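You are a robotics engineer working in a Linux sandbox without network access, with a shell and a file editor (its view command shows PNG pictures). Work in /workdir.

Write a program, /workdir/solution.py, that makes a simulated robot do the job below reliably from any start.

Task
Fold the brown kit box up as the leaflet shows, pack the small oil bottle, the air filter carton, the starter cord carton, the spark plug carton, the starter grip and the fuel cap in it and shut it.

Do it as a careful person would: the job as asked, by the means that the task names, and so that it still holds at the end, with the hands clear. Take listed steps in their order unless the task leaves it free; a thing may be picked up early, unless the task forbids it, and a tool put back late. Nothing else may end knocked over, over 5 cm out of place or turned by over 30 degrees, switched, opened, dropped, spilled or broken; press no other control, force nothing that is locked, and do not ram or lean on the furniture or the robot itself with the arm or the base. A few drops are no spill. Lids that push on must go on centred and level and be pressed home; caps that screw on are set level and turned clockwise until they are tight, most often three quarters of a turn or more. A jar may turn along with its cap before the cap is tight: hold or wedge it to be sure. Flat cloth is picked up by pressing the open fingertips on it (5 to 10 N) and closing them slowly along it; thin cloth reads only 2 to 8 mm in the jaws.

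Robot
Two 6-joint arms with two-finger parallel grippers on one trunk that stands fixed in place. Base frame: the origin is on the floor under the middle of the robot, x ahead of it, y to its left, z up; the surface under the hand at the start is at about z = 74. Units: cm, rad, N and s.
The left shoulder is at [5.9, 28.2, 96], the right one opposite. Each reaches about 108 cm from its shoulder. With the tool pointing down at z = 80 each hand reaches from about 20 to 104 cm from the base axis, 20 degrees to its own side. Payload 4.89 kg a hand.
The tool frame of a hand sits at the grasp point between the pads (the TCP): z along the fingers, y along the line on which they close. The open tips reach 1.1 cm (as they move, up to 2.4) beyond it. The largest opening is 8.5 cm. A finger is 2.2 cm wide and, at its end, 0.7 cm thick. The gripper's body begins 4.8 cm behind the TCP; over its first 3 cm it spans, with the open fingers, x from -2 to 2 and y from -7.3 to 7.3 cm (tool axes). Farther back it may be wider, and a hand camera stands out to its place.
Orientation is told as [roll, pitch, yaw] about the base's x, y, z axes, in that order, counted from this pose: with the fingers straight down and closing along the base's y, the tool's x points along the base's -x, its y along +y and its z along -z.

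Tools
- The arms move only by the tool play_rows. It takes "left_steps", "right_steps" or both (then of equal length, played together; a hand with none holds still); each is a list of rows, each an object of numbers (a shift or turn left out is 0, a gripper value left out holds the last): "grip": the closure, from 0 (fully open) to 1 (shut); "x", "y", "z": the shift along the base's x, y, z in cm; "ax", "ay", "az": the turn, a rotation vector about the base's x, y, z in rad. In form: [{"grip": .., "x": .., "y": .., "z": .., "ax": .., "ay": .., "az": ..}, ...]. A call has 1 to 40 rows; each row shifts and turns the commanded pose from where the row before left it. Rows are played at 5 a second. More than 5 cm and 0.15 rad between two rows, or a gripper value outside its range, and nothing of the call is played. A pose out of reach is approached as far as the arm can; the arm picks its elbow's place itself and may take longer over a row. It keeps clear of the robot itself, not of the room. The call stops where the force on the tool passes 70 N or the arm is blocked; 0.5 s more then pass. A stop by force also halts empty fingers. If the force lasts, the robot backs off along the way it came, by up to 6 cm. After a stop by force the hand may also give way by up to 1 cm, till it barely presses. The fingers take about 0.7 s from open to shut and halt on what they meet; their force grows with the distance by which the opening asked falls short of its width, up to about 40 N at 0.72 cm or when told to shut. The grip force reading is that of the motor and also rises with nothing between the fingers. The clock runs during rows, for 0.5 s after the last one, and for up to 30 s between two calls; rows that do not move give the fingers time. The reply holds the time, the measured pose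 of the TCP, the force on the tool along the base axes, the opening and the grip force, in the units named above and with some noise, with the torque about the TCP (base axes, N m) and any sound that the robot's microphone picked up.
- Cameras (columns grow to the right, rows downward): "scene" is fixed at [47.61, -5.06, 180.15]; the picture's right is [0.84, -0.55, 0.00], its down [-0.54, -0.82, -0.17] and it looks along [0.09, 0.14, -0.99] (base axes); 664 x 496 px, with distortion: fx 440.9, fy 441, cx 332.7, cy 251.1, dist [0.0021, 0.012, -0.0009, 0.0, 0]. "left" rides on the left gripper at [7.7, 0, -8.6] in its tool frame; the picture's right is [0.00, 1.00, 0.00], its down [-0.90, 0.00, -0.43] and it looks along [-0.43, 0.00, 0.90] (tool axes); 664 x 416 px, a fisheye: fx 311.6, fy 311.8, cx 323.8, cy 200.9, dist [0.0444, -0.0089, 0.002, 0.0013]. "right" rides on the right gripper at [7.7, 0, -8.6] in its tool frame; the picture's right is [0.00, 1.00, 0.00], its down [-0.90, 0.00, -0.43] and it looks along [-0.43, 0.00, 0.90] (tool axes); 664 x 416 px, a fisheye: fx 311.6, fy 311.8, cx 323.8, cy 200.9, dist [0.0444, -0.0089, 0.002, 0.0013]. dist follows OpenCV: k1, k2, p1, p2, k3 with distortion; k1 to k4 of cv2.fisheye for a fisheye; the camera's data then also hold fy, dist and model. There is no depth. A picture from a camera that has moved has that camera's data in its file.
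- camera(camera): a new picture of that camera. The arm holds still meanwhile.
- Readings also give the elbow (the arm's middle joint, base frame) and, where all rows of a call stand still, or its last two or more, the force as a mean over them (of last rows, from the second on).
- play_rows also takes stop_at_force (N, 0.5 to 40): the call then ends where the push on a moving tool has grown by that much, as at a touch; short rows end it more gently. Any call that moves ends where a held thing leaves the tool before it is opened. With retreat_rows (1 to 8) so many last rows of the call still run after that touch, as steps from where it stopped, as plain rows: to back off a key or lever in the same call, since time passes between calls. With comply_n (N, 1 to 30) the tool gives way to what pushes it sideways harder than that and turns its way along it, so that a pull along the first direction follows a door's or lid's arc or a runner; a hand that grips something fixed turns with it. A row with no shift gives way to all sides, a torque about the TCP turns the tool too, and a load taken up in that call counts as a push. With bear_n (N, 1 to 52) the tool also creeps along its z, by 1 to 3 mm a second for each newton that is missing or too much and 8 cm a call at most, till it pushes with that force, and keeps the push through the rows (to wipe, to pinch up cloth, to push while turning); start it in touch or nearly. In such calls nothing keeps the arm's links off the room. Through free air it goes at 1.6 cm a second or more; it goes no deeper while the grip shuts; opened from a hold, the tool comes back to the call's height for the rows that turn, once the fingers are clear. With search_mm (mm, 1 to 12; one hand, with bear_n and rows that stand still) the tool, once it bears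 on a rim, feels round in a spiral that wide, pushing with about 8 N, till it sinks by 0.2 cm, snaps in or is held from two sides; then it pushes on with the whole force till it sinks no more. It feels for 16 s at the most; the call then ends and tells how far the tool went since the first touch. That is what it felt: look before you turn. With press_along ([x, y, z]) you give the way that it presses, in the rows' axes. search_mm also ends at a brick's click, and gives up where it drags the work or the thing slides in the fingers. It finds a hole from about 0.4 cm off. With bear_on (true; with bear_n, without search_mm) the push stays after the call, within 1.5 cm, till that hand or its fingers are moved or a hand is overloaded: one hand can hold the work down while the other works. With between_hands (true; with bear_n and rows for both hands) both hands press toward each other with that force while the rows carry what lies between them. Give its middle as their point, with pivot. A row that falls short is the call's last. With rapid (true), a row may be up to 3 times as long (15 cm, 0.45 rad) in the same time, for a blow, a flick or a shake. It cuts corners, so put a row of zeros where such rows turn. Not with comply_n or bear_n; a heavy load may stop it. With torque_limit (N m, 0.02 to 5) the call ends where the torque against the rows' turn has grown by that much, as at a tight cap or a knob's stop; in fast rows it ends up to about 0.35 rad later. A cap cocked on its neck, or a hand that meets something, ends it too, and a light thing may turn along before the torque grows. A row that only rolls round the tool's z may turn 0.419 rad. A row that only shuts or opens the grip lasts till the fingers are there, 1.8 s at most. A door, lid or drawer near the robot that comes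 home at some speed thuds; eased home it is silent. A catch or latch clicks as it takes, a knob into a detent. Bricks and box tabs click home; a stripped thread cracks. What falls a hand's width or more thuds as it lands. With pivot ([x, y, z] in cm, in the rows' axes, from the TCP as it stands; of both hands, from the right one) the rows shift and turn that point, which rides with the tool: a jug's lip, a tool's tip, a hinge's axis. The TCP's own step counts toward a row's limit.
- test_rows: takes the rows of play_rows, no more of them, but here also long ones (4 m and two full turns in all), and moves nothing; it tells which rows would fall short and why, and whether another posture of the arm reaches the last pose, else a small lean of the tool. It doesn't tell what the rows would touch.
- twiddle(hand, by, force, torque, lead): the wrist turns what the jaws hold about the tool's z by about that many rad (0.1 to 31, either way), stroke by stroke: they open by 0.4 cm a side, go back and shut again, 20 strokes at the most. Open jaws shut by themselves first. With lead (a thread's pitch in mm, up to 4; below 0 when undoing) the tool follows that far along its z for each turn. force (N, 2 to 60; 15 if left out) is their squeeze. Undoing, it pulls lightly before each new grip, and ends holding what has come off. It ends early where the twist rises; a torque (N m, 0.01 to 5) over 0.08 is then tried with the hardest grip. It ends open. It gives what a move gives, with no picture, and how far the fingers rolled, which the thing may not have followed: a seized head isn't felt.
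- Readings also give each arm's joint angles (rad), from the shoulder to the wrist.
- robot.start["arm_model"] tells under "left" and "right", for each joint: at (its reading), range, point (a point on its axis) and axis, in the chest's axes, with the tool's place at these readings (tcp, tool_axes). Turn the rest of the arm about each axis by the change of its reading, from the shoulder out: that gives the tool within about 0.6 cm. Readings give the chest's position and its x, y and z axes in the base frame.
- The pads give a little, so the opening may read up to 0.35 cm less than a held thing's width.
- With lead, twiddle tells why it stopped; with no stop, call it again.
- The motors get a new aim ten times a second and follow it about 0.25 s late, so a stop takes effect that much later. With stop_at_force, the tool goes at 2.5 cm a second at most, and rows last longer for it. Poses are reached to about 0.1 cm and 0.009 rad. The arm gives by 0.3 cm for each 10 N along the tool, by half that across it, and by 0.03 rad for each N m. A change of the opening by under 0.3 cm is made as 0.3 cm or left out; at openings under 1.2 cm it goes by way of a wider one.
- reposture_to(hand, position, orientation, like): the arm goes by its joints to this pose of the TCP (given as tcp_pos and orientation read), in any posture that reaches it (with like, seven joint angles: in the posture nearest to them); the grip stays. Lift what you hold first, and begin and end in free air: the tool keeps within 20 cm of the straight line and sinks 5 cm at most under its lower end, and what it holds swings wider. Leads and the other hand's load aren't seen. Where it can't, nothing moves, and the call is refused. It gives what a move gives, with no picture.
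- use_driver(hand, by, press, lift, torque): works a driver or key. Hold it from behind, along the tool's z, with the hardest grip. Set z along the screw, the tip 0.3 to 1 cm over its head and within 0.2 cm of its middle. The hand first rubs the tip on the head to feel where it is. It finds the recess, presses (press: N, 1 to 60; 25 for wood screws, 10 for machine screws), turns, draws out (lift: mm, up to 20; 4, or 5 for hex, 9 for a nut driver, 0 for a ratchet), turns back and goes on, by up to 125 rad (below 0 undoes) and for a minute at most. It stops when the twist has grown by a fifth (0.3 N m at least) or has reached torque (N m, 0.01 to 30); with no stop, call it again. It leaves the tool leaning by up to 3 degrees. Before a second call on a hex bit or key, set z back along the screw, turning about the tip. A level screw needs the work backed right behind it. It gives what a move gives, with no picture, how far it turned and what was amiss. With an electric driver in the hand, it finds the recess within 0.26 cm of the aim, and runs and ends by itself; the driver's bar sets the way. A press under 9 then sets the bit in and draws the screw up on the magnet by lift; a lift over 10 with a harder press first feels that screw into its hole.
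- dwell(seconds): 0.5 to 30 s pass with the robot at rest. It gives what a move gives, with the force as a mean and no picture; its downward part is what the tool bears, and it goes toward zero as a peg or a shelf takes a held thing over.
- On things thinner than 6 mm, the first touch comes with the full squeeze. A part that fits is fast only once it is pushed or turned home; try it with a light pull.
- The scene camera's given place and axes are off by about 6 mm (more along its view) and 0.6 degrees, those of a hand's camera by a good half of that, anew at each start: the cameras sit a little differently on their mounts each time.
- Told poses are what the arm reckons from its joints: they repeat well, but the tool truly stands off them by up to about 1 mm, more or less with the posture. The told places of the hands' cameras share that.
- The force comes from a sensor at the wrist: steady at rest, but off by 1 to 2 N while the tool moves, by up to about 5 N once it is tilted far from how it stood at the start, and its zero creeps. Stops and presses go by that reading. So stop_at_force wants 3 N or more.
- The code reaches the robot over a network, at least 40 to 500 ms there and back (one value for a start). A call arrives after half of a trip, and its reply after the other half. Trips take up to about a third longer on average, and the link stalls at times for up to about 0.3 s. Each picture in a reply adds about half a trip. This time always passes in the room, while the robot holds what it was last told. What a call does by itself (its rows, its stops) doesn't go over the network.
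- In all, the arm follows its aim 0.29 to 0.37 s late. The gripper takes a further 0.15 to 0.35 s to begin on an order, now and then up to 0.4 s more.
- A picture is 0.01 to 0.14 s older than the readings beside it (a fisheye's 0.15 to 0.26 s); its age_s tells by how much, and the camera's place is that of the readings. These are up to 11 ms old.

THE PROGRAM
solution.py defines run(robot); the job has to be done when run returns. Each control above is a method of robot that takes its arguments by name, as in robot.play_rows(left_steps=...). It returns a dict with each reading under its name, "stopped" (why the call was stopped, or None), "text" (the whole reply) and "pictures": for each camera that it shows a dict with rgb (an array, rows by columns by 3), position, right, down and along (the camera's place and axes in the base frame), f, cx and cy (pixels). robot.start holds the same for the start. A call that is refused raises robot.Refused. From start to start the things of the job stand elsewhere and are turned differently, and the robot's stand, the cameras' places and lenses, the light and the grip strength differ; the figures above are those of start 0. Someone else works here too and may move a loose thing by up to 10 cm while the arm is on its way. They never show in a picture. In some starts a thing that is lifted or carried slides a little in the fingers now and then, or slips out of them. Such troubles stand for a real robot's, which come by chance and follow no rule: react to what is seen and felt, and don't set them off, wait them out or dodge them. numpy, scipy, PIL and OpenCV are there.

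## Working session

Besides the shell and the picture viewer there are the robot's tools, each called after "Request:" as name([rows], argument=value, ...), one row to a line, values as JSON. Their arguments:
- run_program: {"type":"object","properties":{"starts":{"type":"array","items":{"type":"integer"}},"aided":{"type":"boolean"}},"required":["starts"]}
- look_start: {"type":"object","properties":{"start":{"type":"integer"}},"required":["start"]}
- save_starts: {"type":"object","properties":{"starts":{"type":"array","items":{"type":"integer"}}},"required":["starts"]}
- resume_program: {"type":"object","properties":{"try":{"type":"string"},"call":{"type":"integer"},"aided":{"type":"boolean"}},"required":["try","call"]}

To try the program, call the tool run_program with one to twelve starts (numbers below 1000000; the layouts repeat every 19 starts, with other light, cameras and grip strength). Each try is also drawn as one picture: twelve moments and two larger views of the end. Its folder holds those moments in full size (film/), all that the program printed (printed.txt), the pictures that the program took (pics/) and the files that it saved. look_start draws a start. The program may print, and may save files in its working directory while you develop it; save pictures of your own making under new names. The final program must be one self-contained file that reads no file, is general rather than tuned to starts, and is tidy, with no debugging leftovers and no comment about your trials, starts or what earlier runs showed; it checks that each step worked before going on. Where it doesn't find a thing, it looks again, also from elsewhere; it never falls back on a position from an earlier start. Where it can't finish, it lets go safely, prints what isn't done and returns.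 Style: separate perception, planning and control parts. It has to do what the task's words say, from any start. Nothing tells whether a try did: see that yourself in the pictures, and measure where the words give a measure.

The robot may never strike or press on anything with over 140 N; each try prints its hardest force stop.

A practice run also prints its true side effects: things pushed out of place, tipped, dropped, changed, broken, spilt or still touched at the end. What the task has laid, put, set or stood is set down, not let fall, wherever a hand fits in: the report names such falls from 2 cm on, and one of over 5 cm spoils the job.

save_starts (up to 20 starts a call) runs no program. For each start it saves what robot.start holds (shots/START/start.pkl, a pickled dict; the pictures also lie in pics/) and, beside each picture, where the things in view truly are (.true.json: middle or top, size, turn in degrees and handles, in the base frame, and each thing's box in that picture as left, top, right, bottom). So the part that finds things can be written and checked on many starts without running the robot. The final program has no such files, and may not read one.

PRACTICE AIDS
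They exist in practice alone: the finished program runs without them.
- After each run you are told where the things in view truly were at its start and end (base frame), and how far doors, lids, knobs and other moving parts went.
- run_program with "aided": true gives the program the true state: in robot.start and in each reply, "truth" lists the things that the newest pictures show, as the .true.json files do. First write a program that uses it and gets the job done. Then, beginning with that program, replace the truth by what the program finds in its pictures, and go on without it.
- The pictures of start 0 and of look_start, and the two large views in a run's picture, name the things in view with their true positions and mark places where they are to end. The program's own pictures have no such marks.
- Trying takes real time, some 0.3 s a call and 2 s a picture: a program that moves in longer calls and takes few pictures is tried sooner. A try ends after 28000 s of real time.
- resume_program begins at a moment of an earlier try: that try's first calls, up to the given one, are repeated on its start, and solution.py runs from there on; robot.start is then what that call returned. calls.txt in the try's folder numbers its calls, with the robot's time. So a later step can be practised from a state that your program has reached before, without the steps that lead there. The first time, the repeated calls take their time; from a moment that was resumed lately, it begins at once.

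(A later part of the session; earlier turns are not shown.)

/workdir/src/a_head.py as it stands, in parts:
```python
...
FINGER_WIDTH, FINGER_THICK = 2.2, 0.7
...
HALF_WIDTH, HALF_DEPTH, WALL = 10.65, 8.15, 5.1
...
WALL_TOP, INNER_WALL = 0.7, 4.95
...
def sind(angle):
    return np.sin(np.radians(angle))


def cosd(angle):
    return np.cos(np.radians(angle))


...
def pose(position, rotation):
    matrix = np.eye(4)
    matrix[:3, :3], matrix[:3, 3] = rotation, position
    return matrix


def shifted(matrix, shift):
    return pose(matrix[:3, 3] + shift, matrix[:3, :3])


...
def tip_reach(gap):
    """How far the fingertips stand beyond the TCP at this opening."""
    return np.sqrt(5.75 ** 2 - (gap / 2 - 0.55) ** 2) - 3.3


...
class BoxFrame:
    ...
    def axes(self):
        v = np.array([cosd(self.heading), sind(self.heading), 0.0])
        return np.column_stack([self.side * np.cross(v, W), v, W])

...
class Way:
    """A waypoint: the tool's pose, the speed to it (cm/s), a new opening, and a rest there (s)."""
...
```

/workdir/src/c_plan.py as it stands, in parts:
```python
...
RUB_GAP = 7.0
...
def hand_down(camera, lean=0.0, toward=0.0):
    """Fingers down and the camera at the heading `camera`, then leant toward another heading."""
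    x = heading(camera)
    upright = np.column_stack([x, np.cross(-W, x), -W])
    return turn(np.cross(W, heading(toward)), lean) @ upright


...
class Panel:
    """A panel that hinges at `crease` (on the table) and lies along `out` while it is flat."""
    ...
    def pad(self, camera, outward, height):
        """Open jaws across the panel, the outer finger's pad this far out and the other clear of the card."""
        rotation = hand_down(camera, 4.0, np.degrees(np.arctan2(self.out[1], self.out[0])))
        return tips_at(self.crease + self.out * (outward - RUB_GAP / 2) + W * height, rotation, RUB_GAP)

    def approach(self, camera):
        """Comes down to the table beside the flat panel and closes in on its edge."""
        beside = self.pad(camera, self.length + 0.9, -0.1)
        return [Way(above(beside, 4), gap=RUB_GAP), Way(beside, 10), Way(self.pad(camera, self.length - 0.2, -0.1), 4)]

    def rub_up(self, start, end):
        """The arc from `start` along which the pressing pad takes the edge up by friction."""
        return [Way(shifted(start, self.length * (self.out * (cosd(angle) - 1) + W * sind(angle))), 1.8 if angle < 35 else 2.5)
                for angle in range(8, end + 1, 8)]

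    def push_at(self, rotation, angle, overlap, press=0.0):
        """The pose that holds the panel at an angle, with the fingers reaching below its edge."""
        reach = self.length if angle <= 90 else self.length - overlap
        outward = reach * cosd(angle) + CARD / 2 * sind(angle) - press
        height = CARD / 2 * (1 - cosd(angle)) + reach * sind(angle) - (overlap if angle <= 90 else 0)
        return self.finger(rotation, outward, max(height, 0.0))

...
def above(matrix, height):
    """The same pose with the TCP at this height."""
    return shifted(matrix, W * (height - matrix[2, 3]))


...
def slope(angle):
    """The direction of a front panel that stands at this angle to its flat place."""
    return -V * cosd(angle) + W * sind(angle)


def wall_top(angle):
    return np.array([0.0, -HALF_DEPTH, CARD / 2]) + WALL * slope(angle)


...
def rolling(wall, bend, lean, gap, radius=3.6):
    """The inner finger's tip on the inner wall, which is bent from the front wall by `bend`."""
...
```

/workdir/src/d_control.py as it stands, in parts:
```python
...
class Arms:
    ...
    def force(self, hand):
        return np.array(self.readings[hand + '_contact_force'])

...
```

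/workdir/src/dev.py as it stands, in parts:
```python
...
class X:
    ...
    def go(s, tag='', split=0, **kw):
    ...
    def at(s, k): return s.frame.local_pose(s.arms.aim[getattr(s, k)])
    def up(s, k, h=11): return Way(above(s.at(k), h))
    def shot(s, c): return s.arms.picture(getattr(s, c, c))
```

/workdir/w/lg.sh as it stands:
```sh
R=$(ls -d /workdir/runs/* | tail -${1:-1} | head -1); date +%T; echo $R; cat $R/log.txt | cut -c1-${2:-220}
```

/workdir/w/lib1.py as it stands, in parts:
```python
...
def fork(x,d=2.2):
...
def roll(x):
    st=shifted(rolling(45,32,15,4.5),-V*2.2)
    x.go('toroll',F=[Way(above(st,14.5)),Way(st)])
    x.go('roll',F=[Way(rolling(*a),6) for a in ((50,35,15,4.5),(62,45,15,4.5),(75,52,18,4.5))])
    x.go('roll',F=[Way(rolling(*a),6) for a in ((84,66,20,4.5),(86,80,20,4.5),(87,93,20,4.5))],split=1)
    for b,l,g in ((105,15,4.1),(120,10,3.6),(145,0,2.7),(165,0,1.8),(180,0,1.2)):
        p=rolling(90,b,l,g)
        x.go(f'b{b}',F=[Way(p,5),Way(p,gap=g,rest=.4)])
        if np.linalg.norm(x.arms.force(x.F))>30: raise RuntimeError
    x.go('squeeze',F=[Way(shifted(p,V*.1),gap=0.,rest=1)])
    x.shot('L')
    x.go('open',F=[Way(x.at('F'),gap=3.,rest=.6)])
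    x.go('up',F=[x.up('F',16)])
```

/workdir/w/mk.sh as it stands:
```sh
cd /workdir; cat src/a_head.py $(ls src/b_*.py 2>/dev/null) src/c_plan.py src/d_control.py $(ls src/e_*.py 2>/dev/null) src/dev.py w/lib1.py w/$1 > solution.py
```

Request:
run_program(starts=[4,23], aided=true)

```text
start 4: the program ran to its end; ended at 175 s after 77 calls; force stops 0; side effects: kit box is still touched; picture: runs/027_start4/film.png
truly, at the start (base frame, cm): brown kit box middle [64.4, 8.4, 74.1], turned -179.0 degrees; small oil bottle middle [76.1, -42.4, 75.0], turned 160.0 degrees; brown kit box inside top [64.4, 8.2, 74.3], turned -179.0 degrees; air filter carton middle [81.6, 31.7, 75.0], turned 82.0 degrees; starter cord carton middle [56.7, 35.0, 75.0], turned 38.0 degrees; spark plug carton middle [48.7, 31.8, 75.1], turned 99.0 degrees; starter grip middle [81.1, -28.2, 74.9], turned -42.0 degrees; fuel cap middle [56.1, -30.8, 75.0], turned -113.0 degrees; brown kit box lid flap middle [64.7, -22.3, 74.1], turned to 0.0 degrees (shut 90.0, open 0.0); brown kit box right lid wing middle [52.4, -13.0, 74.1], turned to 0.0 degrees (shut 90.0, open 0.0); brown kit box lid middle [64.6, -12.5, 74.1], turned to 0.0 degrees (shut 90.0, open 0.0); brown kit box right front ear middle [51.1, 19.0, 74.1], turned to -0.0 degrees (shut 90.0, open 0.0); brown kit box inner wall middle [64.2, 24.9, 74.1], turned to -0.0 degrees (shut 90.0, open 0.0); brown kit box wall top middle [64.2, 22.0, 74.1], turned to -0.0 degrees (shut 90.0, open 0.0); brown kit box front wall middle [64.3, 19.1, 74.1], turned to -0.0 degrees (shut 90.0, open 0.0); brown kit box back wall middle [64.5, -2.3, 74.1], turned to -0.0 degrees (shut 90.0, open 0.0)
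truly, at the end (base frame, cm): brown kit box middle [64.7, 8.4, 74.1], turned -180.0 degrees; small oil bottle middle [76.1, -42.4, 75.0], turned 160.0 degrees; brown kit box inside top [64.7, 8.3, 74.3], turned -180.0 degrees; air filter carton middle [81.6, 31.7, 75.0], turned 82.0 degrees; starter cord carton middle [56.7, 35.0, 75.0], turned 38.0 degrees; spark plug carton middle [48.7, 31.8, 75.1], turned 99.0 degrees; starter grip middle [81.1, -28.2, 74.9], turned -42.0 degrees; fuel cap middle [56.1, -30.8, 75.0], turned -113.0 degrees; brown kit box back wall middle [64.7, -2.3, 74.1], turned to 0.2 degrees (shut 90.0, open 0.0); brown kit box left back ear middle [72.7, 0.5, 76.9], turned to 87.1 degrees (shut 90.0, open 0.0); brown kit box right back ear middle [56.7, 0.5, 76.9], turned to 89.2 degrees (shut 90.0, open 0.0); brown kit box left side middle [75.5, 8.5, 76.7], turned to 85.7 degrees (shut 90.0, open 0.0); brown kit box right side middle [53.8, 8.4, 76.7], turned to 84.8 degrees (shut 90.0, open 0.0); brown kit box right front ear middle [56.6, 16.3, 77.0], turned to 88.3 degrees (shut 90.0, open 0.0); brown kit box left front ear middle [72.5, 16.5, 76.9], turned to 85.9 degrees (shut 90.0, open 0.0); brown kit box front wall middle [64.6, 19.2, 74.2], turned to 0.6 degrees (shut 90.0, open 0.0)
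truly, parts that move: brown kit box lid flap turns from 90 (shut) to 0 (open) degrees: 0 at the start, 0 to 0 on the way, 0 at the end; brown kit box right lid wing turns from 90 (shut) to 0 (open) degrees: 0 at the start, 0 to 0 on the way, 0 at the end; brown kit box lid turns from 90 (shut) to 0 (open) degrees: 0 at the start, 0 to 0 on the way, 0 at the end; brown kit box right front ear turns from 90 (shut) to 0 (open) degrees: -0 at the start, -52.1 to 161.2 on the way, 88.3 at the end; brown kit box inner wall turns from 90 (shut) to 0 (open) degrees: -0 at the start, -0.2 to 12.5 on the way, -0.2 at the end; brown kit box wall top turns from 90 (shut) to 0 (open) degrees: -0 at the start, -0.4 to 13.5 on the way, -0.4 at the end; brown kit box front wall turns from 90 (shut) to 0 (open) degrees: -0 at the start, -0 to 12 on the way, 0.6 at the end; brown kit box back wall turns from 90 (shut) to 0 (open) degrees: -0 at the start, -0 to 0.2 on the way, 0.2 at the end

start 23: the program ran to its end; ended at 172 s after 76 calls; force stops 0; side effects: kit box is still touched; picture: runs/027_start23/film.png
truly, at the start (base frame, cm): brown kit box middle [64.4, 8.4, 74.1], turned -179.0 degrees; small oil bottle middle [76.1, -42.4, 75.0], turned 160.0 degrees; brown kit box inside top [64.4, 8.2, 74.3], turned -179.0 degrees; air filter carton middle [81.6, 31.7, 75.0], turned 82.0 degrees; starter cord carton middle [56.7, 35.0, 75.0], turned 38.0 degrees; spark plug carton middle [48.7, 31.8, 75.1], turned 99.0 degrees; starter grip middle [81.1, -28.2, 74.9], turned -42.0 degrees; fuel cap middle [56.1, -30.8, 75.0], turned -113.0 degrees; brown kit box lid flap middle [64.7, -22.3, 74.1], turned to 0.0 degrees (shut 90.0, open 0.0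); brown kit box lid middle [64.6, -12.5, 74.1], turned to 0.0 degrees (shut 90.0, open 0.0); brown kit box right lid wing middle [52.4, -13.0, 74.1], turned to 0.0 degrees (shut 90.0, open 0.0); brown kit box left lid wing middle [76.7, -12.7, 74.1], turned to 0.0 degrees (shut 90.0, open 0.0); brown kit box back wall middle [64.5, -2.3, 74.1], turned to -0.0 degrees (shut 90.0, open 0.0); brown kit box right back ear middle [51.3, -2.4, 74.1], turned to 0.0 degrees (shut 90.0, open 0.0); brown kit box left back ear middle [77.7, -2.1, 74.1], turned to 0.0 degrees (shut 90.0, open 0.0); brown kit box inner wall middle [64.2, 24.9, 74.1], turned to -0.0 degrees (shut 90.0, open 0.0)
truly, at the end (base frame, cm): brown kit box middle [64.6, 8.4, 74.1], turned -179.0 degrees; small oil bottle middle [76.1, -42.4, 75.0], turned 160.0 degrees; brown kit box inside top [64.6, 8.2, 74.3], turned -179.0 degrees; air filter carton middle [81.6, 31.7, 75.0], turned 82.0 degrees; starter cord carton middle [56.7, 35.0, 75.0], turned 38.0 degrees; spark plug carton middle [48.7, 31.8, 75.1], turned 99.0 degrees; starter grip middle [81.1, -28.2, 74.9], turned -42.0 degrees; fuel cap middle [56.1, -30.8, 75.0], turned -113.0 degrees; brown kit box back wall middle [64.8, -2.3, 74.1], turned to 0.2 degrees (shut 90.0, open 0.0); brown kit box left back ear middle [72.7, 0.5, 76.9], turned to 86.8 degrees (shut 90.0, open 0.0); brown kit box right back ear middle [56.7, 0.3, 76.9], turned to 86.6 degrees (shut 90.0, open 0.0); brown kit box left side middle [75.5, 8.6, 76.7], turned to 85.6 degrees (shut 90.0, open 0.0); brown kit box right side middle [53.8, 8.3, 76.7], turned to 85.5 degrees (shut 90.0, open 0.0); brown kit box left front ear middle [72.5, 16.6, 76.9], turned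 to 85.8 degrees (shut 90.0, open 0.0); brown kit box right front ear middle [56.6, 16.3, 76.9], turned to 87.2 degrees (shut 90.0, open 0.0); brown kit box front wall middle [64.5, 19.1, 74.2], turned to 0.5 degrees (shut 90.0, open 0.0)
truly, parts that move: brown kit box lid flap turns from 90 (shut) to 0 (open) degrees: 0 at the start, 0 to 0 on the way, 0 at the end; brown kit box lid turns from 90 (shut) to 0 (open) degrees: 0 at the start, 0 to 0 on the way, 0 at the end; brown kit box right lid wing turns from 90 (shut) to 0 (open) degrees: 0 at the start, 0 to 0 on the way, 0 at the end; brown kit box left lid wing turns from 90 (shut) to 0 (open) degrees: 0 at the start, 0 to 0 on the way, 0 at the end; brown kit box back wall turns from 90 (shut) to 0 (open) degrees: -0 at the start, -0 to 0.2 on the way, 0.2 at the end; brown kit box right back ear turns from 90 (shut) to 0 (open) degrees: 0 at the start, -52.1 to 158.3 on the way, 86.6 at the end; brown kit box left back ear turns from 90 (shut) to 0 (open) degrees: 0 at the start, -39.6 to 158.6 on the way, 86.8 at the end; brown kit box inner wall turns from 90 (shut) to 0 (open) degrees: -0 at the start, -0.5 to 13.2 on the way, -0.5 at the end
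```

```bash
cd /workdir && sh w/lg.sh 1 150; sh w/lg.sh 2 150 | tail -42
```

```text
07:48:32
/workdir/runs/027_start4
/workdir/runs/027_start4
#1 hold 3s L(0.0,-2.6,2.3) F(6,0,25) g0.0 R(13.3,2.0,11.1) F(1,0,0) g7.0 box=(64.4, 8.4, 74.1, -179.0, 0)
#2 to 5s R(12.3,1.5,1.8) F(6,0,3) g7.1 
#3 bear 7s R(12.1,1.5,1.8) F(10,0,2) g7.2 box=(64.5, 8.4, 74.1, -179.0, 0)
#4 d=-0.26 rub 10s R(11.2,1.6,4.5) F(1,-0,-0) g7.0 rs=6 box=(64.6, 8.4, 74.1, -179.0, 0)
#5 release 11s R(13.2,1.5,4.0) F(1,0,-0) g7.0 
#6 df=0.5 again 13s R(12.2,1.5,1.9) F(2,-1,2) g7.0 
#7 bear 15s R(11.9,1.5,1.8) F(11,0,3) g7.2 
#8 d=-0.42 rub 18s R(10.4,1.5,5.4) F(4,-0,-2) g7.0 rs=50
#9 release 19s R(13.1,1.5,4.1) F(0,-0,1) g7.0 rs=21
#10 df=4.3 start 22s R(14.9,3.0,5.3) F(6,3,-0) g0.0 rs=53
#11 over 30s R(7.6,3.0,4.4) F(5,-1,11) g0.0 rs=153 rbe=-52 rfe=-52 box=(64.6, 8.5, 74.1, -179.0, 0)
#12 ease 32s R(12.9,3.1,11.0) F(2,-1,0) g0.0 rs=86 rbe=-23 rfe=-23
#13 cross 34s R(-13.3,2.5,10.0) F(1,-0,-0) g0.0 
#14 to 36s R(-12.4,1.5,1.9) F(-8,-0,0) g7.1 ls=1 box=(64.6, 8.4, 74.1, -179.0, 0)
#15 bear 38s R(-12.3,1.6,2.0) F(-10,-1,-0) g7.2 ls=2 box=(64.5, 8.4, 74.1, -179.0, 0)
#16 d=-0.06 rub 41s R(-11.5,1.6,4.6) F(-6,1,-0) g7.1 ls=31 box=(64.5, 8.4, 74.1, -180.0, 0)
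#17 release 42s R(-13.1,1.5,3.9) F(1,-1,0) g7.0 ls=10
#18 df=7.0 again 43s R(-12.3,1.4,1.9) F(-2,-1,2) g7.0 
#19 bear 46s R(-12.1,1.4,2.0) F(-10,-2,2) g7.2 ls=11
#20 d=-0.23 rub 49s R(-10.3,1.5,5.5) F(-2,-1,-2) g7.0 ls=55
#21 release 50s R(-13.2,1.5,4.0) F(1,-0,0) g7.0 ls=24
#22 df=4.4 start 53s R(-14.8,3.0,5.4) F(-2,-0,-1) g0.0 ls=58
#23 over 60s R(-7.7,3.0,4.7) F(-0,0,13) g0.0 ls=150 lbe=-41 lfe=-41
#24 ease 62s R(-12.8,3.0,11.0) F(2,0,0) g0.0 ls=85 lbe=-16 lfe=-16
#25  shot left 
#26 sweep 66s R(-9.1,7.4,5.0) F(1,1,0) g5.0 lbe=113 ls=91
#27 pinch 69s R(-10.1,5.5,5.3) F(1,1,0) g1.7 lbe=159 ls=88
#28 off 70s R(-10.2,5.5,10.0) F(1,-0,0) g1.7 lbe=88 ls=85
#29 sweep 75s R(9.0,7.4,5.0) F(1,1,1) g5.1 rbe=111 rs=92 lbe=87
#30 pinch 77s R(10.1,5.5,5.3) F(1,1,0) g1.7 !! stopped in row 5 (right hand): the held thing left the tool; the commanded pose is now the measured  rb
#31  79s R(10.1,5.5,5.3) F(1,1,0) g1.7 
#32 off 80s R(10.1,5.6,10.0) F(1,-0,0) g1.6 rbe=90
#33 swap 85s L(-0.1,-14.1,13.2) F(0,0,-0) g0.0 rbe=89
#34 hold 87s R(-0.1,3.4,2.9) F(8,2,24) g0.0 
#35  shot right 
#36 sweep 91s L(-9.1,-7.5,4.9) F(-0,-1,0) g5.1 lfe=111 ls=91
#37 pinch 94s L(-10.2,-5.5,5.2) F(0,-0,-0) g1.8 lfe=157 ls=89
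#38 off 96s L(-10.1,-5.6,10.0) F(0,-0,-0) g1.8 lfe=87 ls=86
#39 sweep 100s L(9.0,-7.4,4.9) F(0,-1,-0) g5.1 rfe=116 rs=92 box=(64.6, 8.5, 74.1, -180.0, 0)
#40 pinch 103s L(10.1,-5.5,5.2) F(-1,-1,0) g1.7 rfe=161 rs=86 lfe=86
#41 off 104s L(10.1,-5.5,10.0) F(-0,-0,-0) g1.6 rfe=89 rs=85
#42 away 108s L(-0.1,-17.9,15.4) F(1,-0,-0) g0.0 rfe=88
#43  shot left 
#44 to 110s L(-0.1,-15.4,1.8) F(-1,-7,1) g7.1 
#45 bear 112s L(-0.1,-15.4,1.8) F(-1,-11,0) g7.2 
#46 d=-0.16 rub 115s L(-0.1,-14.7,4.8) F(1,-10,2) g7.2 iw=10 wt=10 fw=7 box=(64.6, 8.4, 74.1, -180.0, 0)
#47 release 118s L(-0.1,-16.3,3.8) F(-0,0,1) g7.0 iw=0 wt=0 fw=0
#48 df=10.8 again 119s L(0.1,-15.4,1.8) F(1,-4,0) g7.1 
#49 bear 121s L(0.1,-15.3,1.8) F(1,-12,0) g7.2 
#50 d=-0.27 rub 125s L(0.1,-14.1,6.1) F(1,-9,2) g7.2 iw=12 wt=14 fw=12
#51 release 126s L(0.1,-16.3,3.9) F(-1,-0,0) g7.0 iw=0 wt=0 fw=1
#52 df=8.8 start 129s L(-0.0,-17.8,5.3) F(0,-1,-1) g0.0 
#53 over 131s L(-0.0,-12.9,7.0) F(-1,-0,-0) g0.0 
#54 ease 133s L(0.1,-18.4,10.9) F(-0,-0,-0) g0.0 
#55 tofork 135s L(-0.0,-20.2,7.8) F(1,-1,0) g3.0 
#56 in 138s L(-0.0,-16.3,3.6) F(1,-1,1) g1.5 
#57 shut 140s L(0.0,-16.3,3.6) F(1,-1,1) g0.0 
#58 raise 144s L(-0.0,-7.8,9.8) F(-1,-0,-0) g0.0 box=(64.7, 8.4, 74.1, -180.0, 0)
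#59 rest 147s L(0.0,-7.8,9.8) F(-1,-0,-0) g0.0 
#60 down 148s L(0.0,-12.1,8.8) F(1,0,0) g0.0 
#61 out 150s L(0.1,-12.9,13.7) F(1,-1,-0) g4.5 
#62 toroll 152s L(0.1,-18.3,8.6) F(1,-0,1) g4.5 
#63 roll 154s L(0.0,-10.9,9.2) F(0,-1,0) g4.5 
#64 roll0 156s L(0.1,-9.1,8.2) F(-0,-0,-0) g4.5 
#65 roll1 157s L(0.0,-7.9,7.5) F(0,-1,0) g4.5 
#66 roll2 158s L(0.0,-7.7,6.7) F(0,-0,0) g4.5 
#67 b105 159s L(0.0,-7.2,6.3) F(1,-1,-0) g4.1 
#68 b120 161s L(0.1,-7.1,5.9) F(0,-0,1) g3.6 
#69 b145 164s L(0.0,-7.0,5.3) F(-0,-0,1) g2.7 
#70 b165 166s L(-0.0,-7.5,4.9) F(0,0,0) g1.8 
#71 b180 168s L(0.0,-7.9,4.7) F(0,0,0) g1.2 
#72 squeeze 170s L(0.1,-7.9,4.8) F(0,0,0) g0.0 
#73  shot right 
#74 open 173s L(0.1,-7.9,4.8) F(0,0,0) g3.0 
#75 up 174s L(0.1,-7.8,15.9) F(-1,-0,0) g3.0 
#76  shot left 
#77  shot scene 
#35 sweep 90s L(-9.0,-7.5,4.9) F(-1,-1,0) g5.0 lfe=109 ls=90
#36 pinch 93s L(-10.2,-5.6,5.1) F(0,0,-1) g1.7 lfe=157 ls=89
#37 off 94s L(-10.1,-5.7,9.9) F(-0,0,-1) g1.7 lfe=87 ls=86
#38 sweep 99s L(9.0,-7.5,4.8) F(1,-1,0) g5.0 rfe=113 rs=91
#39 pinch 102s L(10.1,-5.6,5.1) F(-0,0,-0) g1.7 rfe=159 rs=86 lfe=86
#40 off 103s L(10.1,-5.5,9.8) F(0,-1,-0) g1.7 rfe=89
#41 away 106s L(-0.0,-18.0,15.2) F(0,0,0) g0.0 rfe=87 box=(64.5, 8.5, 74.1, -179.0, 0)
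#42  shot left 
#43 to 109s L(-0.1,-15.4,1.8) F(0,-3,4) g7.1 
#44 bear 111s L(-0.1,-15.2,1.8) F(-1,-11,5) g7.3 box=(64.5, 8.4, 74.1, -179.0, 0)
#45 d=-0.27 rub 114s L(-0.1,-14.6,4.7) F(-0,-10,1) g7.2 iw=9 wt=10 fw=7 box=(64.6, 8.4, 74.1, -179.0, 0)
#46 release 115s L(0.0,-16.2,3.9) F(-1,0,-0) g7.0 iw=0 wt=0 fw=0
#47 df=10.7 again 117s L(-0.0,-15.4,1.9) F(-0,-1,-1) g7.0 
#48 bear 119s L(-0.0,-15.2,1.9) F(-0,-11,-0) g7.2 
#49 d=-0.31 rub 123s L(-0.0,-13.9,6.2) F(-1,-9,1) g7.2 iw=13 wt=14 fw=12
#50 release 124s L(-0.0,-16.3,3.8) F(0,0,-1) g7.0 iw=0 wt=-1 fw=0
#51 df=9.5 start 126s L(0.0,-17.8,5.5) F(-0,0,-1) g0.0 
#52 over 129s L(0.1,-12.9,7.0) F(1,-0,-0) g0.0 
#53 ease 131s L(0.1,-18.3,11.0) F(-0,-1,-1) g0.0 
#54 tofork 133s L(0.1,-20.2,7.9) F(-1,0,-1) g3.0 
#55 in 135s L(0.1,-16.3,3.7) F(-0,0,0) g1.5 
#56 shut 137s L(0.1,-16.3,3.6) F(-1,0,-0) g0.0 
#57 raise 141s L(0.1,-7.8,9.9) F(0,0,-0) g0.0 
#58 rest 144s L(0.1,-7.8,9.9) F(0,-0,-0) g0.0 
#59 down 145s L(0.1,-12.1,8.8) F(0,0,-0) g0.0 
#60 out 147s L(0.1,-12.9,13.8) F(-0,-0,-1) g4.6 
#61 toroll 149s L(0.2,-18.3,8.6) F(0,-0,0) g4.5 
#62 roll 151s L(0.2,-10.9,9.2) F(-1,-0,-0) g4.6 
#63 roll0 152s L(0.1,-9.1,8.2) F(-0,-0,0) g4.6 
#64 roll1 154s L(0.1,-7.9,7.5) F(-0,0,-0) g4.6 
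#65 roll2 155s L(0.1,-7.7,6.7) F(-1,-0,-0) g4.6 
#66 b105 156s L(0.1,-7.1,6.3) F(-0,-1,-0) g4.2 
#67 b120 158s L(0.2,-7.1,5.9) F(-0,-0,0) g3.6 
#68 b145 161s L(0.1,-7.0,5.4) F(-0,-0,0) g2.8 
#69 b165 163s L(0.1,-7.5,5.0) F(-0,0,0) g1.8 
#70 b180 165s L(0.2,-7.9,4.8) F(0,1,-0) g1.2 
#71 squeeze 167s L(0.1,-7.8,4.8) F(-0,0,-0) g0.0 
#72  shot right 
#73 open 170s L(0.1,-7.8,4.8) F(-1,-0,-0) g3.0 
#74 up 171s L(0.1,-7.8,16.0) F(-0,1,-0) g3.0 
#75  shot left 
#76  shot scene 
```

```bash
cd /workdir && for r in $(grep -l "fw=[789][0-9]\|fw=1[0-9][0-9]" runs/*/log.txt runs/*/printed.txt 2>/dev/null); do echo $r; grep -E "fw=|wt=" $r | tail -14 | cut -c1-170; done
```

```text
runs/017_start1/log.txt
#7 over1 95s L(-0.0,-13.0,7.5) F(3,-2,15) g0.0 iw=17 wt=85 rfe=87 lfe=88
#8 back 97s L(0.0,-21.0,6.4) F(0,-0,1) g0.0 iw=3 wt=32
#10 in 101s L(-0.0,-16.3,3.6) F(2,-1,1) g1.5 iw=4 wt=37
#11 shut 104s L(0.0,-16.3,3.7) F(2,-0,1) g0.3 iw=5 wt=42 fw=1
#12 raise0 105s L(-0.0,-15.8,4.7) F(4,-2,-2) g0.3 fw=9
#13 raise1 106s L(-0.0,-15.2,5.8) F(-1,-2,-4) g0.3 iw=3 wt=38 fw=19
#14 raise2 108s L(-0.0,-13.9,7.4) F(2,-3,-4) g0.3 iw=2 wt=35 fw=33
#15 raise3 109s L(-0.0,-12.6,8.5) F(-0,-4,-2) g0.3 iw=1 wt=30 fw=47
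#16 raise4 110s L(-0.0,-10.8,9.3) F(1,-4,-2) g0.3 iw=0 wt=24 fw=62
#17 raise5 111s L(-0.0,-9.0,9.8) F(1,-5,0) g0.3 iw=-2 wt=18 fw=77
#18 raise6 112s L(-0.0,-8.0,9.9) F(1,-5,0) g0.3 iw=-3 wt=16 fw=84 rfe=88
#19 rest 115s L(-0.0,-8.0,9.9) F(1,-4,0) g0.3 wt=15
#20 down 117s L(-0.1,-12.1,8.8) F(0,-2,1) g0.3 iw=1 wt=28 fw=51 rfe=87
#21 out 120s L(-0.0,-13.0,13.7) F(1,-0,-0) g4.5 iw=2 wt=30 fw=45
runs/019_start1/log.txt
#17 out 118s L(-0.0,-13.0,13.8) F(1,-0,0) g4.5 iw=3 wt=30 fw=44
#19 roll0 121s L(-0.0,-15.3,9.1) F(1,-1,1) g4.5 iw=5 wt=40 fw=47
#20 roll1 122s L(-0.0,-13.1,9.6) F(1,-1,0) g4.5 iw=6 wt=43 fw=60
#21 roll2 124s L(0.0,-11.0,9.2) F(2,-2,1) g4.5 iw=7 wt=50 fw=70
#22 roll3 125s L(0.0,-8.9,8.4) F(2,-2,4) g4.5 wt=58 iw=9 fw=84 rfe=99 lfe=97
#23 roll4 126s L(0.0,-7.5,7.8) F(1,-3,5) g4.5 fw=94 rfe=116 lfe=112
#24 roll5 127s L(0.0,-7.4,7.3) F(2,-3,14) g4.6 wt=62 iw=14 rfe=118 lfe=115
#26 b105 129s L(-0.0,-7.1,7.2) F(4,-1,20) g4.4 wt=66 iw=16 fw=93 rfe=120 lfe=116
#27 b120 131s L(0.0,-6.8,6.9) F(4,1,19) g3.8 wt=80 iw=17 fw=91 rfe=122 lfe=115
#29 b165 136s L(-0.0,-6.6,7.2) F(9,16,46) g3.2 wt=79 iw=20 fw=90 rfe=119 lfe=114
#30 b180 138s L(-0.0,-6.9,7.2) F(10,19,48) g3.2 iw=25 fw=87 rfe=115 lfe=109
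#31 squeeze 140s L(-0.0,-7.0,7.2) F(9,16,48) g3.2 wt=77 iw=30 fw=86 rfe=112 lfe=108
#32  shot right wt=76
#33 open 141s L(-0.1,-7.2,7.2) F(3,-1,6) g3.2 !! stopped in row 3 (left hand): the held thing left the tool; the commanded pose is now the measured o wt=78 fw=85 rfe=110 
runs/020_start4/log.txt
#43 down 107s L(-0.0,-12.2,8.8) F(1,-1,1) g0.3 iw=2 wt=27 fw=51
#44 out 109s L(0.1,-13.0,13.8) F(0,-0,-1) g4.5 iw=4 wt=28 fw=45
#46 roll 113s L(0.1,-11.0,9.3) F(-0,-2,0) g4.5 iw=7 wt=48 fw=72
#47 roll0 114s L(0.0,-9.3,8.3) F(-0,-2,2) g4.5 wt=60 iw=9 fw=80
#48 roll1 115s L(0.0,-8.1,7.7) F(-0,-2,2) g4.5 wt=64 iw=10 fw=90
#49 roll2 116s L(0.0,-7.8,6.9) F(0,-1,4) g4.5 wt=74 iw=12 fw=91
#50 b105 118s L(0.0,-7.3,6.5) F(-1,-0,4) g4.2 wt=83 iw=14 fw=93
#51 b120 120s L(0.1,-7.1,6.1) F(1,0,5) g3.7 wt=95 iw=15 fw=92
#52 b145 123s L(0.0,-7.1,5.6) F(-1,0,5) g2.7 wt=118 fw=88
#53 b165 125s L(0.1,-7.6,5.2) F(-1,1,3) g1.9 wt=135 fw=87 iw=16
#54 b180 128s L(0.0,-7.9,5.1) F(-1,2,6) g1.9 wt=141 fw=84 iw=12
#55 squeeze 130s L(0.0,-7.9,5.2) F(2,-0,6) g1.8 wt=142 iw=11
#57 open 133s L(0.1,-7.9,5.2) F(-0,0,2) g3.0 wt=133 iw=10 fw=77
#58 up 134s L(0.1,-7.9,16.0) F(-1,-0,-0) g2.9 iw=7 wt=84 fw=52
```

```bash
cd /workdir && cat >> src/c_plan.py <<'E'


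def raising(angle, gap=4.5, overlap=1.4):
    """The inner finger's back against the edge of the three front panels, taken as one."""
    rotation = hand_down(0, 15, -90)
    tip = np.array([0.0, -HALF_DEPTH, 0.0]) + (WALL + WALL_TOP + INNER_WALL - 0.3) * slope(angle) + rotation[:, 2] * overlap
    return pose(tip + rotation[:, 1] * (gap / 2 + FINGER_THICK) - rotation[:, 2] * tip_reach(gap), rotation)
E
python - <<'E'
s=open('/workdir/w/lib1.py').read()
s+='''
def front(x):
    p=Panel(np.array([0,-HALF_DEPTH,0.]),-V,10.75); pa=[float(a) for a in x.frame.axes@V]
    x.go('to',F=[Way(above(p.approach(0)[0].pose,7),gap=RUB_GAP)]+p.approach(0)[1:])
    x.go('bear',F=[Way(x.at('F'),rest=1.0)],bear_n=11,press_along=pa)
    w=[Way(a.pose,3) for a in p.rub_up(x.at('F'),48)]
    x.go('rub',F=w,bear_n=11,press_along=pa)
    x.go('release',F=[Way(p.pad(0,9.5,5),10),Way(p.pad(0,12,3.0),10),Way(p.pad(0,12,8))])
    st=shifted(raising(14),-V*1.2)
    x.go('to2',F=[Way(above(st,10),gap=4.5),Way(st)])
    x.go('raise',F=[Way(raising(a),8) for a in (14,24,34,44,54,64,74)])
def roll2(x):
    x.go('roll',F=[Way(rolling(*a),6) for a in ((84,18,15,4.5,4.1),(91,30,15,4.5,4.1),(91,48,18,4.5,4.1),(91,66,20,4.5,4.1),(91,80,20,4.5,4.0),(91,93,20,4.5,3.8))],split=1)
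    for b,l,g in ((105,15,4.1),(120,10,3.6),(145,0,2.7),(165,0,1.8),(180,0,1.2)):
        p=rolling(90,b,l,g)
        x.go(f'b{b}',F=[Way(p,5),Way(p,gap=g,rest=.4)])
        if np.linalg.norm(x.arms.force(x.F))>30: x.shot('L'); raise RuntimeError
    x.go('squeeze',F=[Way(shifted(p,V*.1),gap=0.,rest=1)])
    x.shot('L')
    x.go('open',F=[Way(x.at('F'),gap=3.,rest=.6)])
    x.go('up',F=[x.up('F',16)])
'''
open('/workdir/w/lib1.py','w').write(s)
E
cat > w/g3.py <<'E'

def run(robot):
    x=X(robot); x.arms.adrift.discard(x.L); front(x); roll2(x); x.shot('F'); x.shot('scene')
E
sh w/mk.sh g3.py; python w/fake.py 4 | tail -3; sed -n 40,46p runs/027_start4/calls.txt | cut -c1-150
```

```text
calls 23 time 36.6
40 103.1 s play_rows
41 104.3 s play_rows
42 107.6 s play_rows
43 107.7 s camera
44 110.0 s play_rows
45 112.1 s play_rows
46 115.3 s play_rows
```

Request:
resume_program(try="runs/027_start4", call=43, aided=true)

```text
start 4: the program ran to its end; ended at 149 s after 23 calls; force stops 0; side effects: kit box is still touched; picture: runs/028_start4/film.png
truly, at the start (base frame, cm): brown kit box middle [64.4, 8.4, 74.1], turned -179.0 degrees; small oil bottle middle [76.1, -42.4, 75.0], turned 160.0 degrees; brown kit box inside top [64.4, 8.2, 74.3], turned -179.0 degrees; air filter carton middle [81.6, 31.7, 75.0], turned 82.0 degrees; starter cord carton middle [56.7, 35.0, 75.0], turned 38.0 degrees; spark plug carton middle [48.7, 31.8, 75.1], turned 99.0 degrees; starter grip middle [81.1, -28.2, 74.9], turned -42.0 degrees; fuel cap middle [56.1, -30.8, 75.0], turned -113.0 degrees; brown kit box lid flap middle [64.7, -22.3, 74.1], turned to 0.0 degrees (shut 90.0, open 0.0); brown kit box right lid wing middle [52.4, -13.0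, 74.1], turned to 0.0 degrees (shut 90.0, open 0.0); brown kit box lid middle [64.6, -12.5, 74.1], turned to 0.0 degrees (shut 90.0, open 0.0); brown kit box right front ear middle [51.1, 19.0, 74.1], turned to -0.0 degrees (shut 90.0, open 0.0); brown kit box inner wall middle [64.2, 24.9, 74.1], turned to -0.0 degrees (shut 90.0, open 0.0); brown kit box wall top middle [64.2, 22.0, 74.1], turned to -0.0 degrees (shut 90.0, open 0.0); brown kit box front wall middle [64.3, 19.1, 74.1], turned to -0.0 degrees (shut 90.0, open 0.0); brown kit box back wall middle [64.5, -2.3, 74.1], turned to -0.0 degrees (shut 90.0, open 0.0)
truly, at the end (base frame, cm): brown kit box middle [64.6, 8.5, 74.1], turned -180.0 degrees; small oil bottle middle [76.1, -42.4, 75.0], turned 160.0 degrees; brown kit box inside top [64.6, 8.3, 74.3], turned -180.0 degrees; air filter carton middle [81.6, 31.7, 75.0], turned 82.0 degrees; starter cord carton middle [56.7, 35.0, 75.0], turned 38.0 degrees; spark plug carton middle [48.7, 31.8, 75.1], turned 99.0 degrees; starter grip middle [81.1, -28.2, 74.9], turned -42.0 degrees; fuel cap middle [56.1, -30.8, 75.0], turned -113.0 degrees; brown kit box back wall middle [64.7, -2.3, 74.1], turned to 0.2 degrees (shut 90.0, open 0.0); brown kit box left back ear middle [72.7, 0.6, 76.9], turned to 87.1 degrees (shut 90.0, open 0.0); brown kit box right back ear middle [56.6, 0.6, 76.9], turned to 89.2 degrees (shut 90.0, open 0.0); brown kit box left side middle [75.5, 8.6, 76.7], turned to 85.7 degrees (shut 90.0, open 0.0); brown kit box right side middle [53.7, 8.4, 76.7], turned to 84.8 degrees (shut 90.0, open 0.0); brown kit box right front ear middle [56.6, 16.3, 77.0], turned to 88.3 degrees (shut 90.0, open 0.0); brown kit box left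 front ear middle [72.5, 16.6, 76.9], turned to 85.9 degrees (shut 90.0, open 0.0); brown kit box front wall middle [64.5, 19.2, 74.2], turned to 0.1 degrees (shut 90.0, open 0.0)
truly, parts that move: brown kit box lid flap turns from 90 (shut) to 0 (open) degrees: 0 at the start, 0 to 0 on the way, 0 at the end; brown kit box right lid wing turns from 90 (shut) to 0 (open) degrees: 0 at the start, 0 to 0 on the way, 0 at the end; brown kit box lid turns from 90 (shut) to 0 (open) degrees: 0 at the start, 0 to 0 on the way, 0 at the end; brown kit box right front ear turns from 90 (shut) to 0 (open) degrees: -0 at the start, -52.1 to 161.2 on the way, 88.3 at the end; brown kit box inner wall turns from 90 (shut) to 0 (open) degrees: -0 at the start, -0.1 to -0 on the way, -0.1 at the end; brown kit box wall top turns from 90 (shut) to 0 (open) degrees: -0 at the start, -0.1 to -0 on the way, -0.1 at the end; brown kit box front wall turns from 90 (shut) to 0 (open) degrees: -0 at the start, -0 to 0.1 on the way, 0.1 at the end; brown kit box back wall turns from 90 (shut) to 0 (open) degrees: -0 at the start, -0 to 0.2 on the way, 0.2 at the end
```

```bash
cd /workdir && sh w/lg.sh 1 170
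```

```text
07:57:13
/workdir/runs/028_start4
/workdir/runs/028_start4
#1 to 110s L(0.0,-15.4,1.8) F(-0,-2,1) g7.0 lbe=87 rbe=89 lfe=86 rfe=88 box=(64.6, 8.5, 74.1, -180.0, 0)
#2 bear 112s L(0.0,-15.3,1.8) F(-1,-10,-0) g7.2 
#3 rub 116s L(0.0,-9.6,9.8) F(-0,-1,0) g7.0 ls=86
#4 release 119s L(0.1,-16.8,9.9) F(0,-0,-0) g7.0 rs=85
#5 to2 120s L(-0.1,-22.6,2.8) F(1,-2,6) g4.5 
#6 raise 124s L(-0.1,-14.1,10.1) F(0,-1,-0) g4.5 
#7 roll0 125s L(-0.1,-11.4,10.7) F(0,-0,0) g4.5 
#8 roll1 126s L(-0.1,-9.5,10.2) F(1,-0,-0) g4.5 
#9 roll2 128s L(-0.1,-8.5,9.3) F(1,-1,0) g4.5 
#10 roll3 129s L(-0.1,-7.9,8.1) F(1,-1,0) g4.5 
#11 roll4 131s L(-0.2,-7.0,7.3) F(0,-0,0) g4.5 
#12 roll5 132s L(-0.1,-7.2,6.4) F(0,-1,0) g4.5 
#13 b105 134s L(-0.1,-7.2,6.3) F(0,-0,0) g4.1 
#14 b120 136s L(-0.1,-7.1,5.9) F(-0,-1,0) g3.6 
#15 b145 138s L(-0.1,-7.0,5.3) F(-0,0,0) g2.7 
#16 b165 140s L(-0.1,-7.5,4.8) F(-0,-0,-0) g1.8 
#17 b180 143s L(-0.1,-7.9,4.8) F(-0,1,0) g1.2 
#18 squeeze 145s L(-0.1,-7.9,4.7) F(-0,0,0) g0.0 
#19  shot right 
#20 open 147s L(-0.1,-7.9,4.8) F(-0,0,0) g3.0 
#21 up 149s L(-0.1,-7.9,15.9) F(-0,-0,-0) g3.0 
#22  shot left 
#23  shot scene 
```

```bash
cd /workdir && python - <<'E'
s=open('src/c_plan.py').read()
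a=s.index('    def rub_up'); b=s.index('    def push_at')
s=s[:a]+'''    def rub_up(self, start, end, curl=0.0):
        """The arc from `start` along which the pressing pad takes the edge up by friction."""
        ways = []
        for angle in range(4, end + 1, 4):
            radius = self.length - curl * min(angle / 24, 1.0)
            ways.append(Way(shifted(start, self.out * (radius * cosd(angle) - self.length) + W * radius * sind(angle)), 2.0))
        return ways

'''+s[b:]
open('src/c_plan.py','w').write(s)
s=open('w/lib1.py').read()
s=s.replace("""    w=[Way(a.pose,3) for a in p.rub_up(x.at('F'),48)]
    x.go('rub',F=w,bear_n=11,press_along=pa)""","""    w=p.rub_up(x.at('F'),52,.5)
    x.go('rub',F=w[:6],bear_n=11,press_along=pa)
    w=p.rub_up(shifted(w[0].pose,x.at('F')[:3,3]-w[5].pose[:3,3]+p.rub_up(np.eye(4),4,.5)[0].pose[:3,3]*-1),52,.5)
    x.go('rub',F=[Way(a.pose,3) for a in w[6:]],bear_n=7,press_along=pa)
    f=x.arms.force(x.F)
    if abs(f[1])<2: raise RuntimeError""")
s=s.replace("st=shifted(raising(14),-V*1.2)","st=shifted(raising(17),-V*1.2)").replace("for a in (14,24,34","for a in (17,24,34")
open('w/lib1.py','w').write(s)
E
sh w/mk.sh g3.py; python w/fake.py 4 | tail -3
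```

```text
calls 24 time 39.0
```

Request:
resume_program(try="runs/027_start4", call=43, aided=true)

```text
start 4: the program crashed; ended at 119 s after 4 calls; force stops 0; side effects: kit box is still touched; picture: runs/029_start4/film.png
truly, at the start (base frame, cm): brown kit box middle [64.4, 8.4, 74.1], turned -179.0 degrees; small oil bottle middle [76.1, -42.4, 75.0], turned 160.0 degrees; brown kit box inside top [64.4, 8.2, 74.3], turned -179.0 degrees; air filter carton middle [81.6, 31.7, 75.0], turned 82.0 degrees; starter cord carton middle [56.7, 35.0, 75.0], turned 38.0 degrees; spark plug carton middle [48.7, 31.8, 75.1], turned 99.0 degrees; starter grip middle [81.1, -28.2, 74.9], turned -42.0 degrees; fuel cap middle [56.1, -30.8, 75.0], turned -113.0 degrees; brown kit box lid flap middle [64.7, -22.3, 74.1], turned to 0.0 degrees (shut 90.0, open 0.0); brown kit box right lid wing middle [52.4, -13.0, 74.1], turned to 0.0 degrees (shut 90.0, open 0.0); brown kit box lid middle [64.6, -12.5, 74.1], turned to 0.0 degrees (shut 90.0, open 0.0); brown kit box right front ear middle [51.1, 19.0, 74.1], turned to -0.0 degrees (shut 90.0, open 0.0); brown kit box inner wall middle [64.2, 24.9, 74.1], turned to -0.0 degrees (shut 90.0, open 0.0); brown kit box wall top middle [64.2, 22.0, 74.1], turned to -0.0 degrees (shut 90.0, open 0.0); brown kit box front wall middle [64.3, 19.1, 74.1], turned to -0.0 degrees (shut 90.0, open 0.0); brown kit box back wall middle [64.5, -2.3, 74.1], turned to -0.0 degrees (shut 90.0, open 0.0)
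truly, at the end (base frame, cm): brown kit box middle [64.6, 8.5, 74.1], turned -180.0 degrees; small oil bottle middle [76.1, -42.4, 75.0], turned 160.0 degrees; brown kit box inside top [64.6, 8.3, 74.3], turned -180.0 degrees; air filter carton middle [81.6, 31.7, 75.0], turned 82.0 degrees; starter cord carton middle [56.7, 35.0, 75.0], turned 38.0 degrees; spark plug carton middle [48.7, 31.8, 75.1], turned 99.0 degrees; starter grip middle [81.1, -28.2, 74.9], turned -42.0 degrees; fuel cap middle [56.1, -30.8, 75.0], turned -113.0 degrees; brown kit box back wall middle [64.7, -2.3, 74.2], turned to 0.2 degrees (shut 90.0, open 0.0); brown kit box left back ear middle [72.7, 0.6, 76.9], turned to 87.1 degrees (shut 90.0, open 0.0); brown kit box right back ear middle [56.6, 0.5, 76.9], turned to 89.2 degrees (shut 90.0, open 0.0); brown kit box front wall middle [64.5, 19.2, 74.2], turned to 0.5 degrees (shut 90.0, open 0.0); brown kit box wall top middle [64.5, 22.1, 74.2], turned to -0.6 degrees (shut 90.0, open 0.0); brown kit box left front ear middle [72.5, 16.6, 76.9], turned to 85.9 degrees (shut 90.0, open 0.0); brown kit box right front ear middle [56.6, 16.3, 77.0], turned to 88.4 degrees (shut 90.0, open 0.0); brown kit box left side middle [75.4, 8.5, 76.7], turned to 85.7 degrees (shut 90.0, open 0.0)
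truly, parts that move: brown kit box lid flap turns from 90 (shut) to 0 (open) degrees: 0 at the start, 0 to 0 on the way, 0 at the end; brown kit box right lid wing turns from 90 (shut) to 0 (open) degrees: 0 at the start, 0 to 0 on the way, 0 at the end; brown kit box lid turns from 90 (shut) to 0 (open) degrees: 0 at the start, 0 to 0 on the way, 0 at the end; brown kit box right front ear turns from 90 (shut) to 0 (open) degrees: -0 at the start, -0 to 88.4 on the way, 88.4 at the end; brown kit box inner wall turns from 90 (shut) to 0 (open) degrees: -0 at the start, -0 to 9.9 on the way, 9.9 at the end; brown kit box wall top turns from 90 (shut) to 0 (open) degrees: -0 at the start, -0.6 to 10.9 on the way, -0.6 at the end; brown kit box front wall turns from 90 (shut) to 0 (open) degrees: -0 at the start, -0 to 13.5 on the way, 0.5 at the end; brown kit box back wall turns from 90 (shut) to 0 (open) degrees: -0 at the start, -0 to 0.2 on the way, 0.2 at the end
Traceback (most recent call last):
  File "solution.py", line 507, in run
    x=X(robot); x.arms.adrift.discard(x.L); front(x); roll2(x); x.shot('F'); x.shot('scene')
                                            ~~~~~^^^
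  File "solution.py", line 490, in front
    if abs(f[1])<2: raise RuntimeError
                    ^^^^^^^^^^^^^^^^^^
RuntimeError
```

```bash
cd /workdir && sh w/lg.sh 1 170
```

```text
07:59:03
/workdir/runs/029_start4
/workdir/runs/029_start4
#1 to 110s L(-0.0,-15.4,1.8) F(-0,-2,1) g7.0 lbe=87 rbe=89 lfe=86 rfe=88 box=(64.6, 8.5, 74.1, -180.0, 0)
#2 bear 112s L(-0.0,-15.3,1.8) F(-1,-10,-0) g7.2 
#3 rub 115s L(-0.0,-14.2,6.0) F(-2,-7,0) g7.1 iw=10 wt=11 fw=14
#4 rub 119s L(0.1,-9.7,9.9) F(-0,-0,0) g7.0 fw=0 wt=-1 ls=86
```

```bash
cd /workdir && cat >> src/c_plan.py <<'E'


def curling(start):
    """From a pad that presses on the inner wall's edge: rolls that wall up, the front wall staying low."""
    def edge(wall, bend):
        return wall_top(wall) + WALL_TOP * slope(wall + max(bend / 2, bend - 13)) + INNER_WALL * slope(wall + bend)

    shapes = (2, 5), (4, 11), (7, 17), (10, 23), (13, 30), (16, 42), (16, 58), (11, 76), (4, 92), (-3, 106)
    return [Way(shifted(start, edge(*shape) - edge(0, 0)), 2.0 if shape[1] < 50 else 4.0) for shape in shapes]
E
python - <<'E'
s=open('/workdir/w/lib1.py').read()
a=s.index('def front(x)'); b=s.index('def roll2')
s=s[:a]+'''def front(x):
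    p=Panel(np.array([0,-HALF_DEPTH,0.]),-V,10.75); pa=[float(a) for a in x.frame.axes@V]
    x.go('to',F=[Way(above(p.approach(0)[0].pose,7),gap=RUB_GAP)]+p.approach(0)[1:])
    x.go('bear',F=[Way(x.at('F'),rest=1.0)],bear_n=12,press_along=pa)
    w=curling(x.at('F'))
    x.go('curl',F=w,split=2)
    x.go('release',F=[Way(shifted(w[-1].pose,-V*4.5-W*.3),10),Way(above(shifted(w[-1].pose,-V*7),10))])
'''+s[b:]
open('/workdir/w/lib1.py','w').write(s)
s=open('/workdir/w/lib1.py').read()
s=s.replace("((50,35,15,4.5),(62,45,15,4.5),(75,52,18,4.5))","((50,35,15,4.5),(62,42,15,4.5),(77,48,18,4.5))").replace("((84,66,20,4.5),(86,80,20,4.5),(87,93,20,4.5))","((89,54,20,4.5),(90,67,20,4.5),(90,80,20,4.5),(90,93,20,4.5))")
open('/workdir/w/lib1.py','w').write(s)
E
cat > w/g3.py <<'E'

def run(robot):
    x=X(robot); x.arms.adrift.discard(x.L); front(x); fork(x); roll(x); x.shot('F'); x.shot('scene')
E
sh w/mk.sh g3.py; python w/fake.py 4 | tail -3
```

```text
calls 32 time 53.20000000000001
```

Request:
resume_program(try="runs/027_start4", call=43, aided=true)

```text
start 4: the program ran to its end; ended at 168 s after 32 calls; force stops 0; side effects: kit box is still touched; picture: runs/030_start4/film.png
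truly, at the start (base frame, cm): brown kit box middle [64.4, 8.4, 74.1], turned -179.0 degrees; small oil bottle middle [76.1, -42.4, 75.0], turned 160.0 degrees; brown kit box inside top [64.4, 8.2, 74.3], turned -179.0 degrees; air filter carton middle [81.6, 31.7, 75.0], turned 82.0 degrees; starter cord carton middle [56.7, 35.0, 75.0], turned 38.0 degrees; spark plug carton middle [48.7, 31.8, 75.1], turned 99.0 degrees; starter grip middle [81.1, -28.2, 74.9], turned -42.0 degrees; fuel cap middle [56.1, -30.8, 75.0], turned -113.0 degrees; brown kit box lid flap middle [64.7, -22.3, 74.1], turned to 0.0 degrees (shut 90.0, open 0.0); brown kit box right lid wing middle [52.4, -13.0, 74.1], turned to 0.0 degrees (shut 90.0, open 0.0); brown kit box lid middle [64.6, -12.5, 74.1], turned to 0.0 degrees (shut 90.0, open 0.0); brown kit box right front ear middle [51.1, 19.0, 74.1], turned to -0.0 degrees (shut 90.0, open 0.0); brown kit box inner wall middle [64.2, 24.9, 74.1], turned to -0.0 degrees (shut 90.0, open 0.0); brown kit box wall top middle [64.2, 22.0, 74.1], turned to -0.0 degrees (shut 90.0, open 0.0); brown kit box front wall middle [64.3, 19.1, 74.1], turned to -0.0 degrees (shut 90.0, open 0.0); brown kit box back wall middle [64.5, -2.3, 74.1], turned to -0.0 degrees (shut 90.0, open 0.0)
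truly, at the end (base frame, cm): brown kit box middle [64.6, 8.5, 74.1], turned -179.0 degrees; small oil bottle middle [76.1, -42.4, 75.0], turned 160.0 degrees; brown kit box inside top [64.6, 8.3, 74.3], turned -179.0 degrees; air filter carton middle [81.6, 31.7, 75.0], turned 82.0 degrees; starter cord carton middle [56.7, 35.0, 75.0], turned 38.0 degrees; spark plug carton middle [48.7, 31.8, 75.1], turned 99.0 degrees; starter grip middle [81.1, -28.2, 74.9], turned -42.0 degrees; fuel cap middle [56.1, -30.8, 75.0], turned -113.0 degrees; brown kit box back wall middle [64.7, -2.3, 74.1], turned to 0.2 degrees (shut 90.0, open 0.0); brown kit box left back ear middle [72.7, 0.6, 76.9], turned to 87.1 degrees (shut 90.0, open 0.0); brown kit box right back ear middle [56.7, 0.5, 76.9], turned to 89.2 degrees (shut 90.0, open 0.0); brown kit box left side middle [75.5, 8.6, 76.7], turned to 85.7 degrees (shut 90.0, open 0.0); brown kit box right side middle [53.8, 8.4, 76.7], turned to 84.8 degrees (shut 90.0, open 0.0); brown kit box right front ear middle [56.6, 16.3, 77.0], turned to 88.3 degrees (shut 90.0, open 0.0); brown kit box left front ear middle [72.5, 16.6, 76.9], turned to 85.9 degrees (shut 90.0, open 0.0); brown kit box front wall middle [64.5, 19.2, 74.2], turned to 0.0 degrees (shut 90.0, open 0.0)
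truly, parts that move: brown kit box lid flap turns from 90 (shut) to 0 (open) degrees: 0 at the start, 0 to 0 on the way, 0 at the end; brown kit box right lid wing turns from 90 (shut) to 0 (open) degrees: 0 at the start, 0 to 0 on the way, 0 at the end; brown kit box lid turns from 90 (shut) to 0 (open) degrees: 0 at the start, 0 to 0 on the way, 0 at the end; brown kit box right front ear turns from 90 (shut) to 0 (open) degrees: -0 at the start, -0 to 88.4 on the way, 88.3 at the end; brown kit box inner wall turns from 90 (shut) to 0 (open) degrees: -0 at the start, -1.6 to 10.8 on the way, -1.5 at the end; brown kit box wall top turns from 90 (shut) to 0 (open) degrees: -0 at the start, -0 to 11.7 on the way, 5.1 at the end; brown kit box front wall turns from 90 (shut) to 0 (open) degrees: -0 at the start, -0 to 11.1 on the way, 0 at the end; brown kit box back wall turns from 90 (shut) to 0 (open) degrees: -0 at the start, -0 to 0.2 on the way, 0.2 at the end
```

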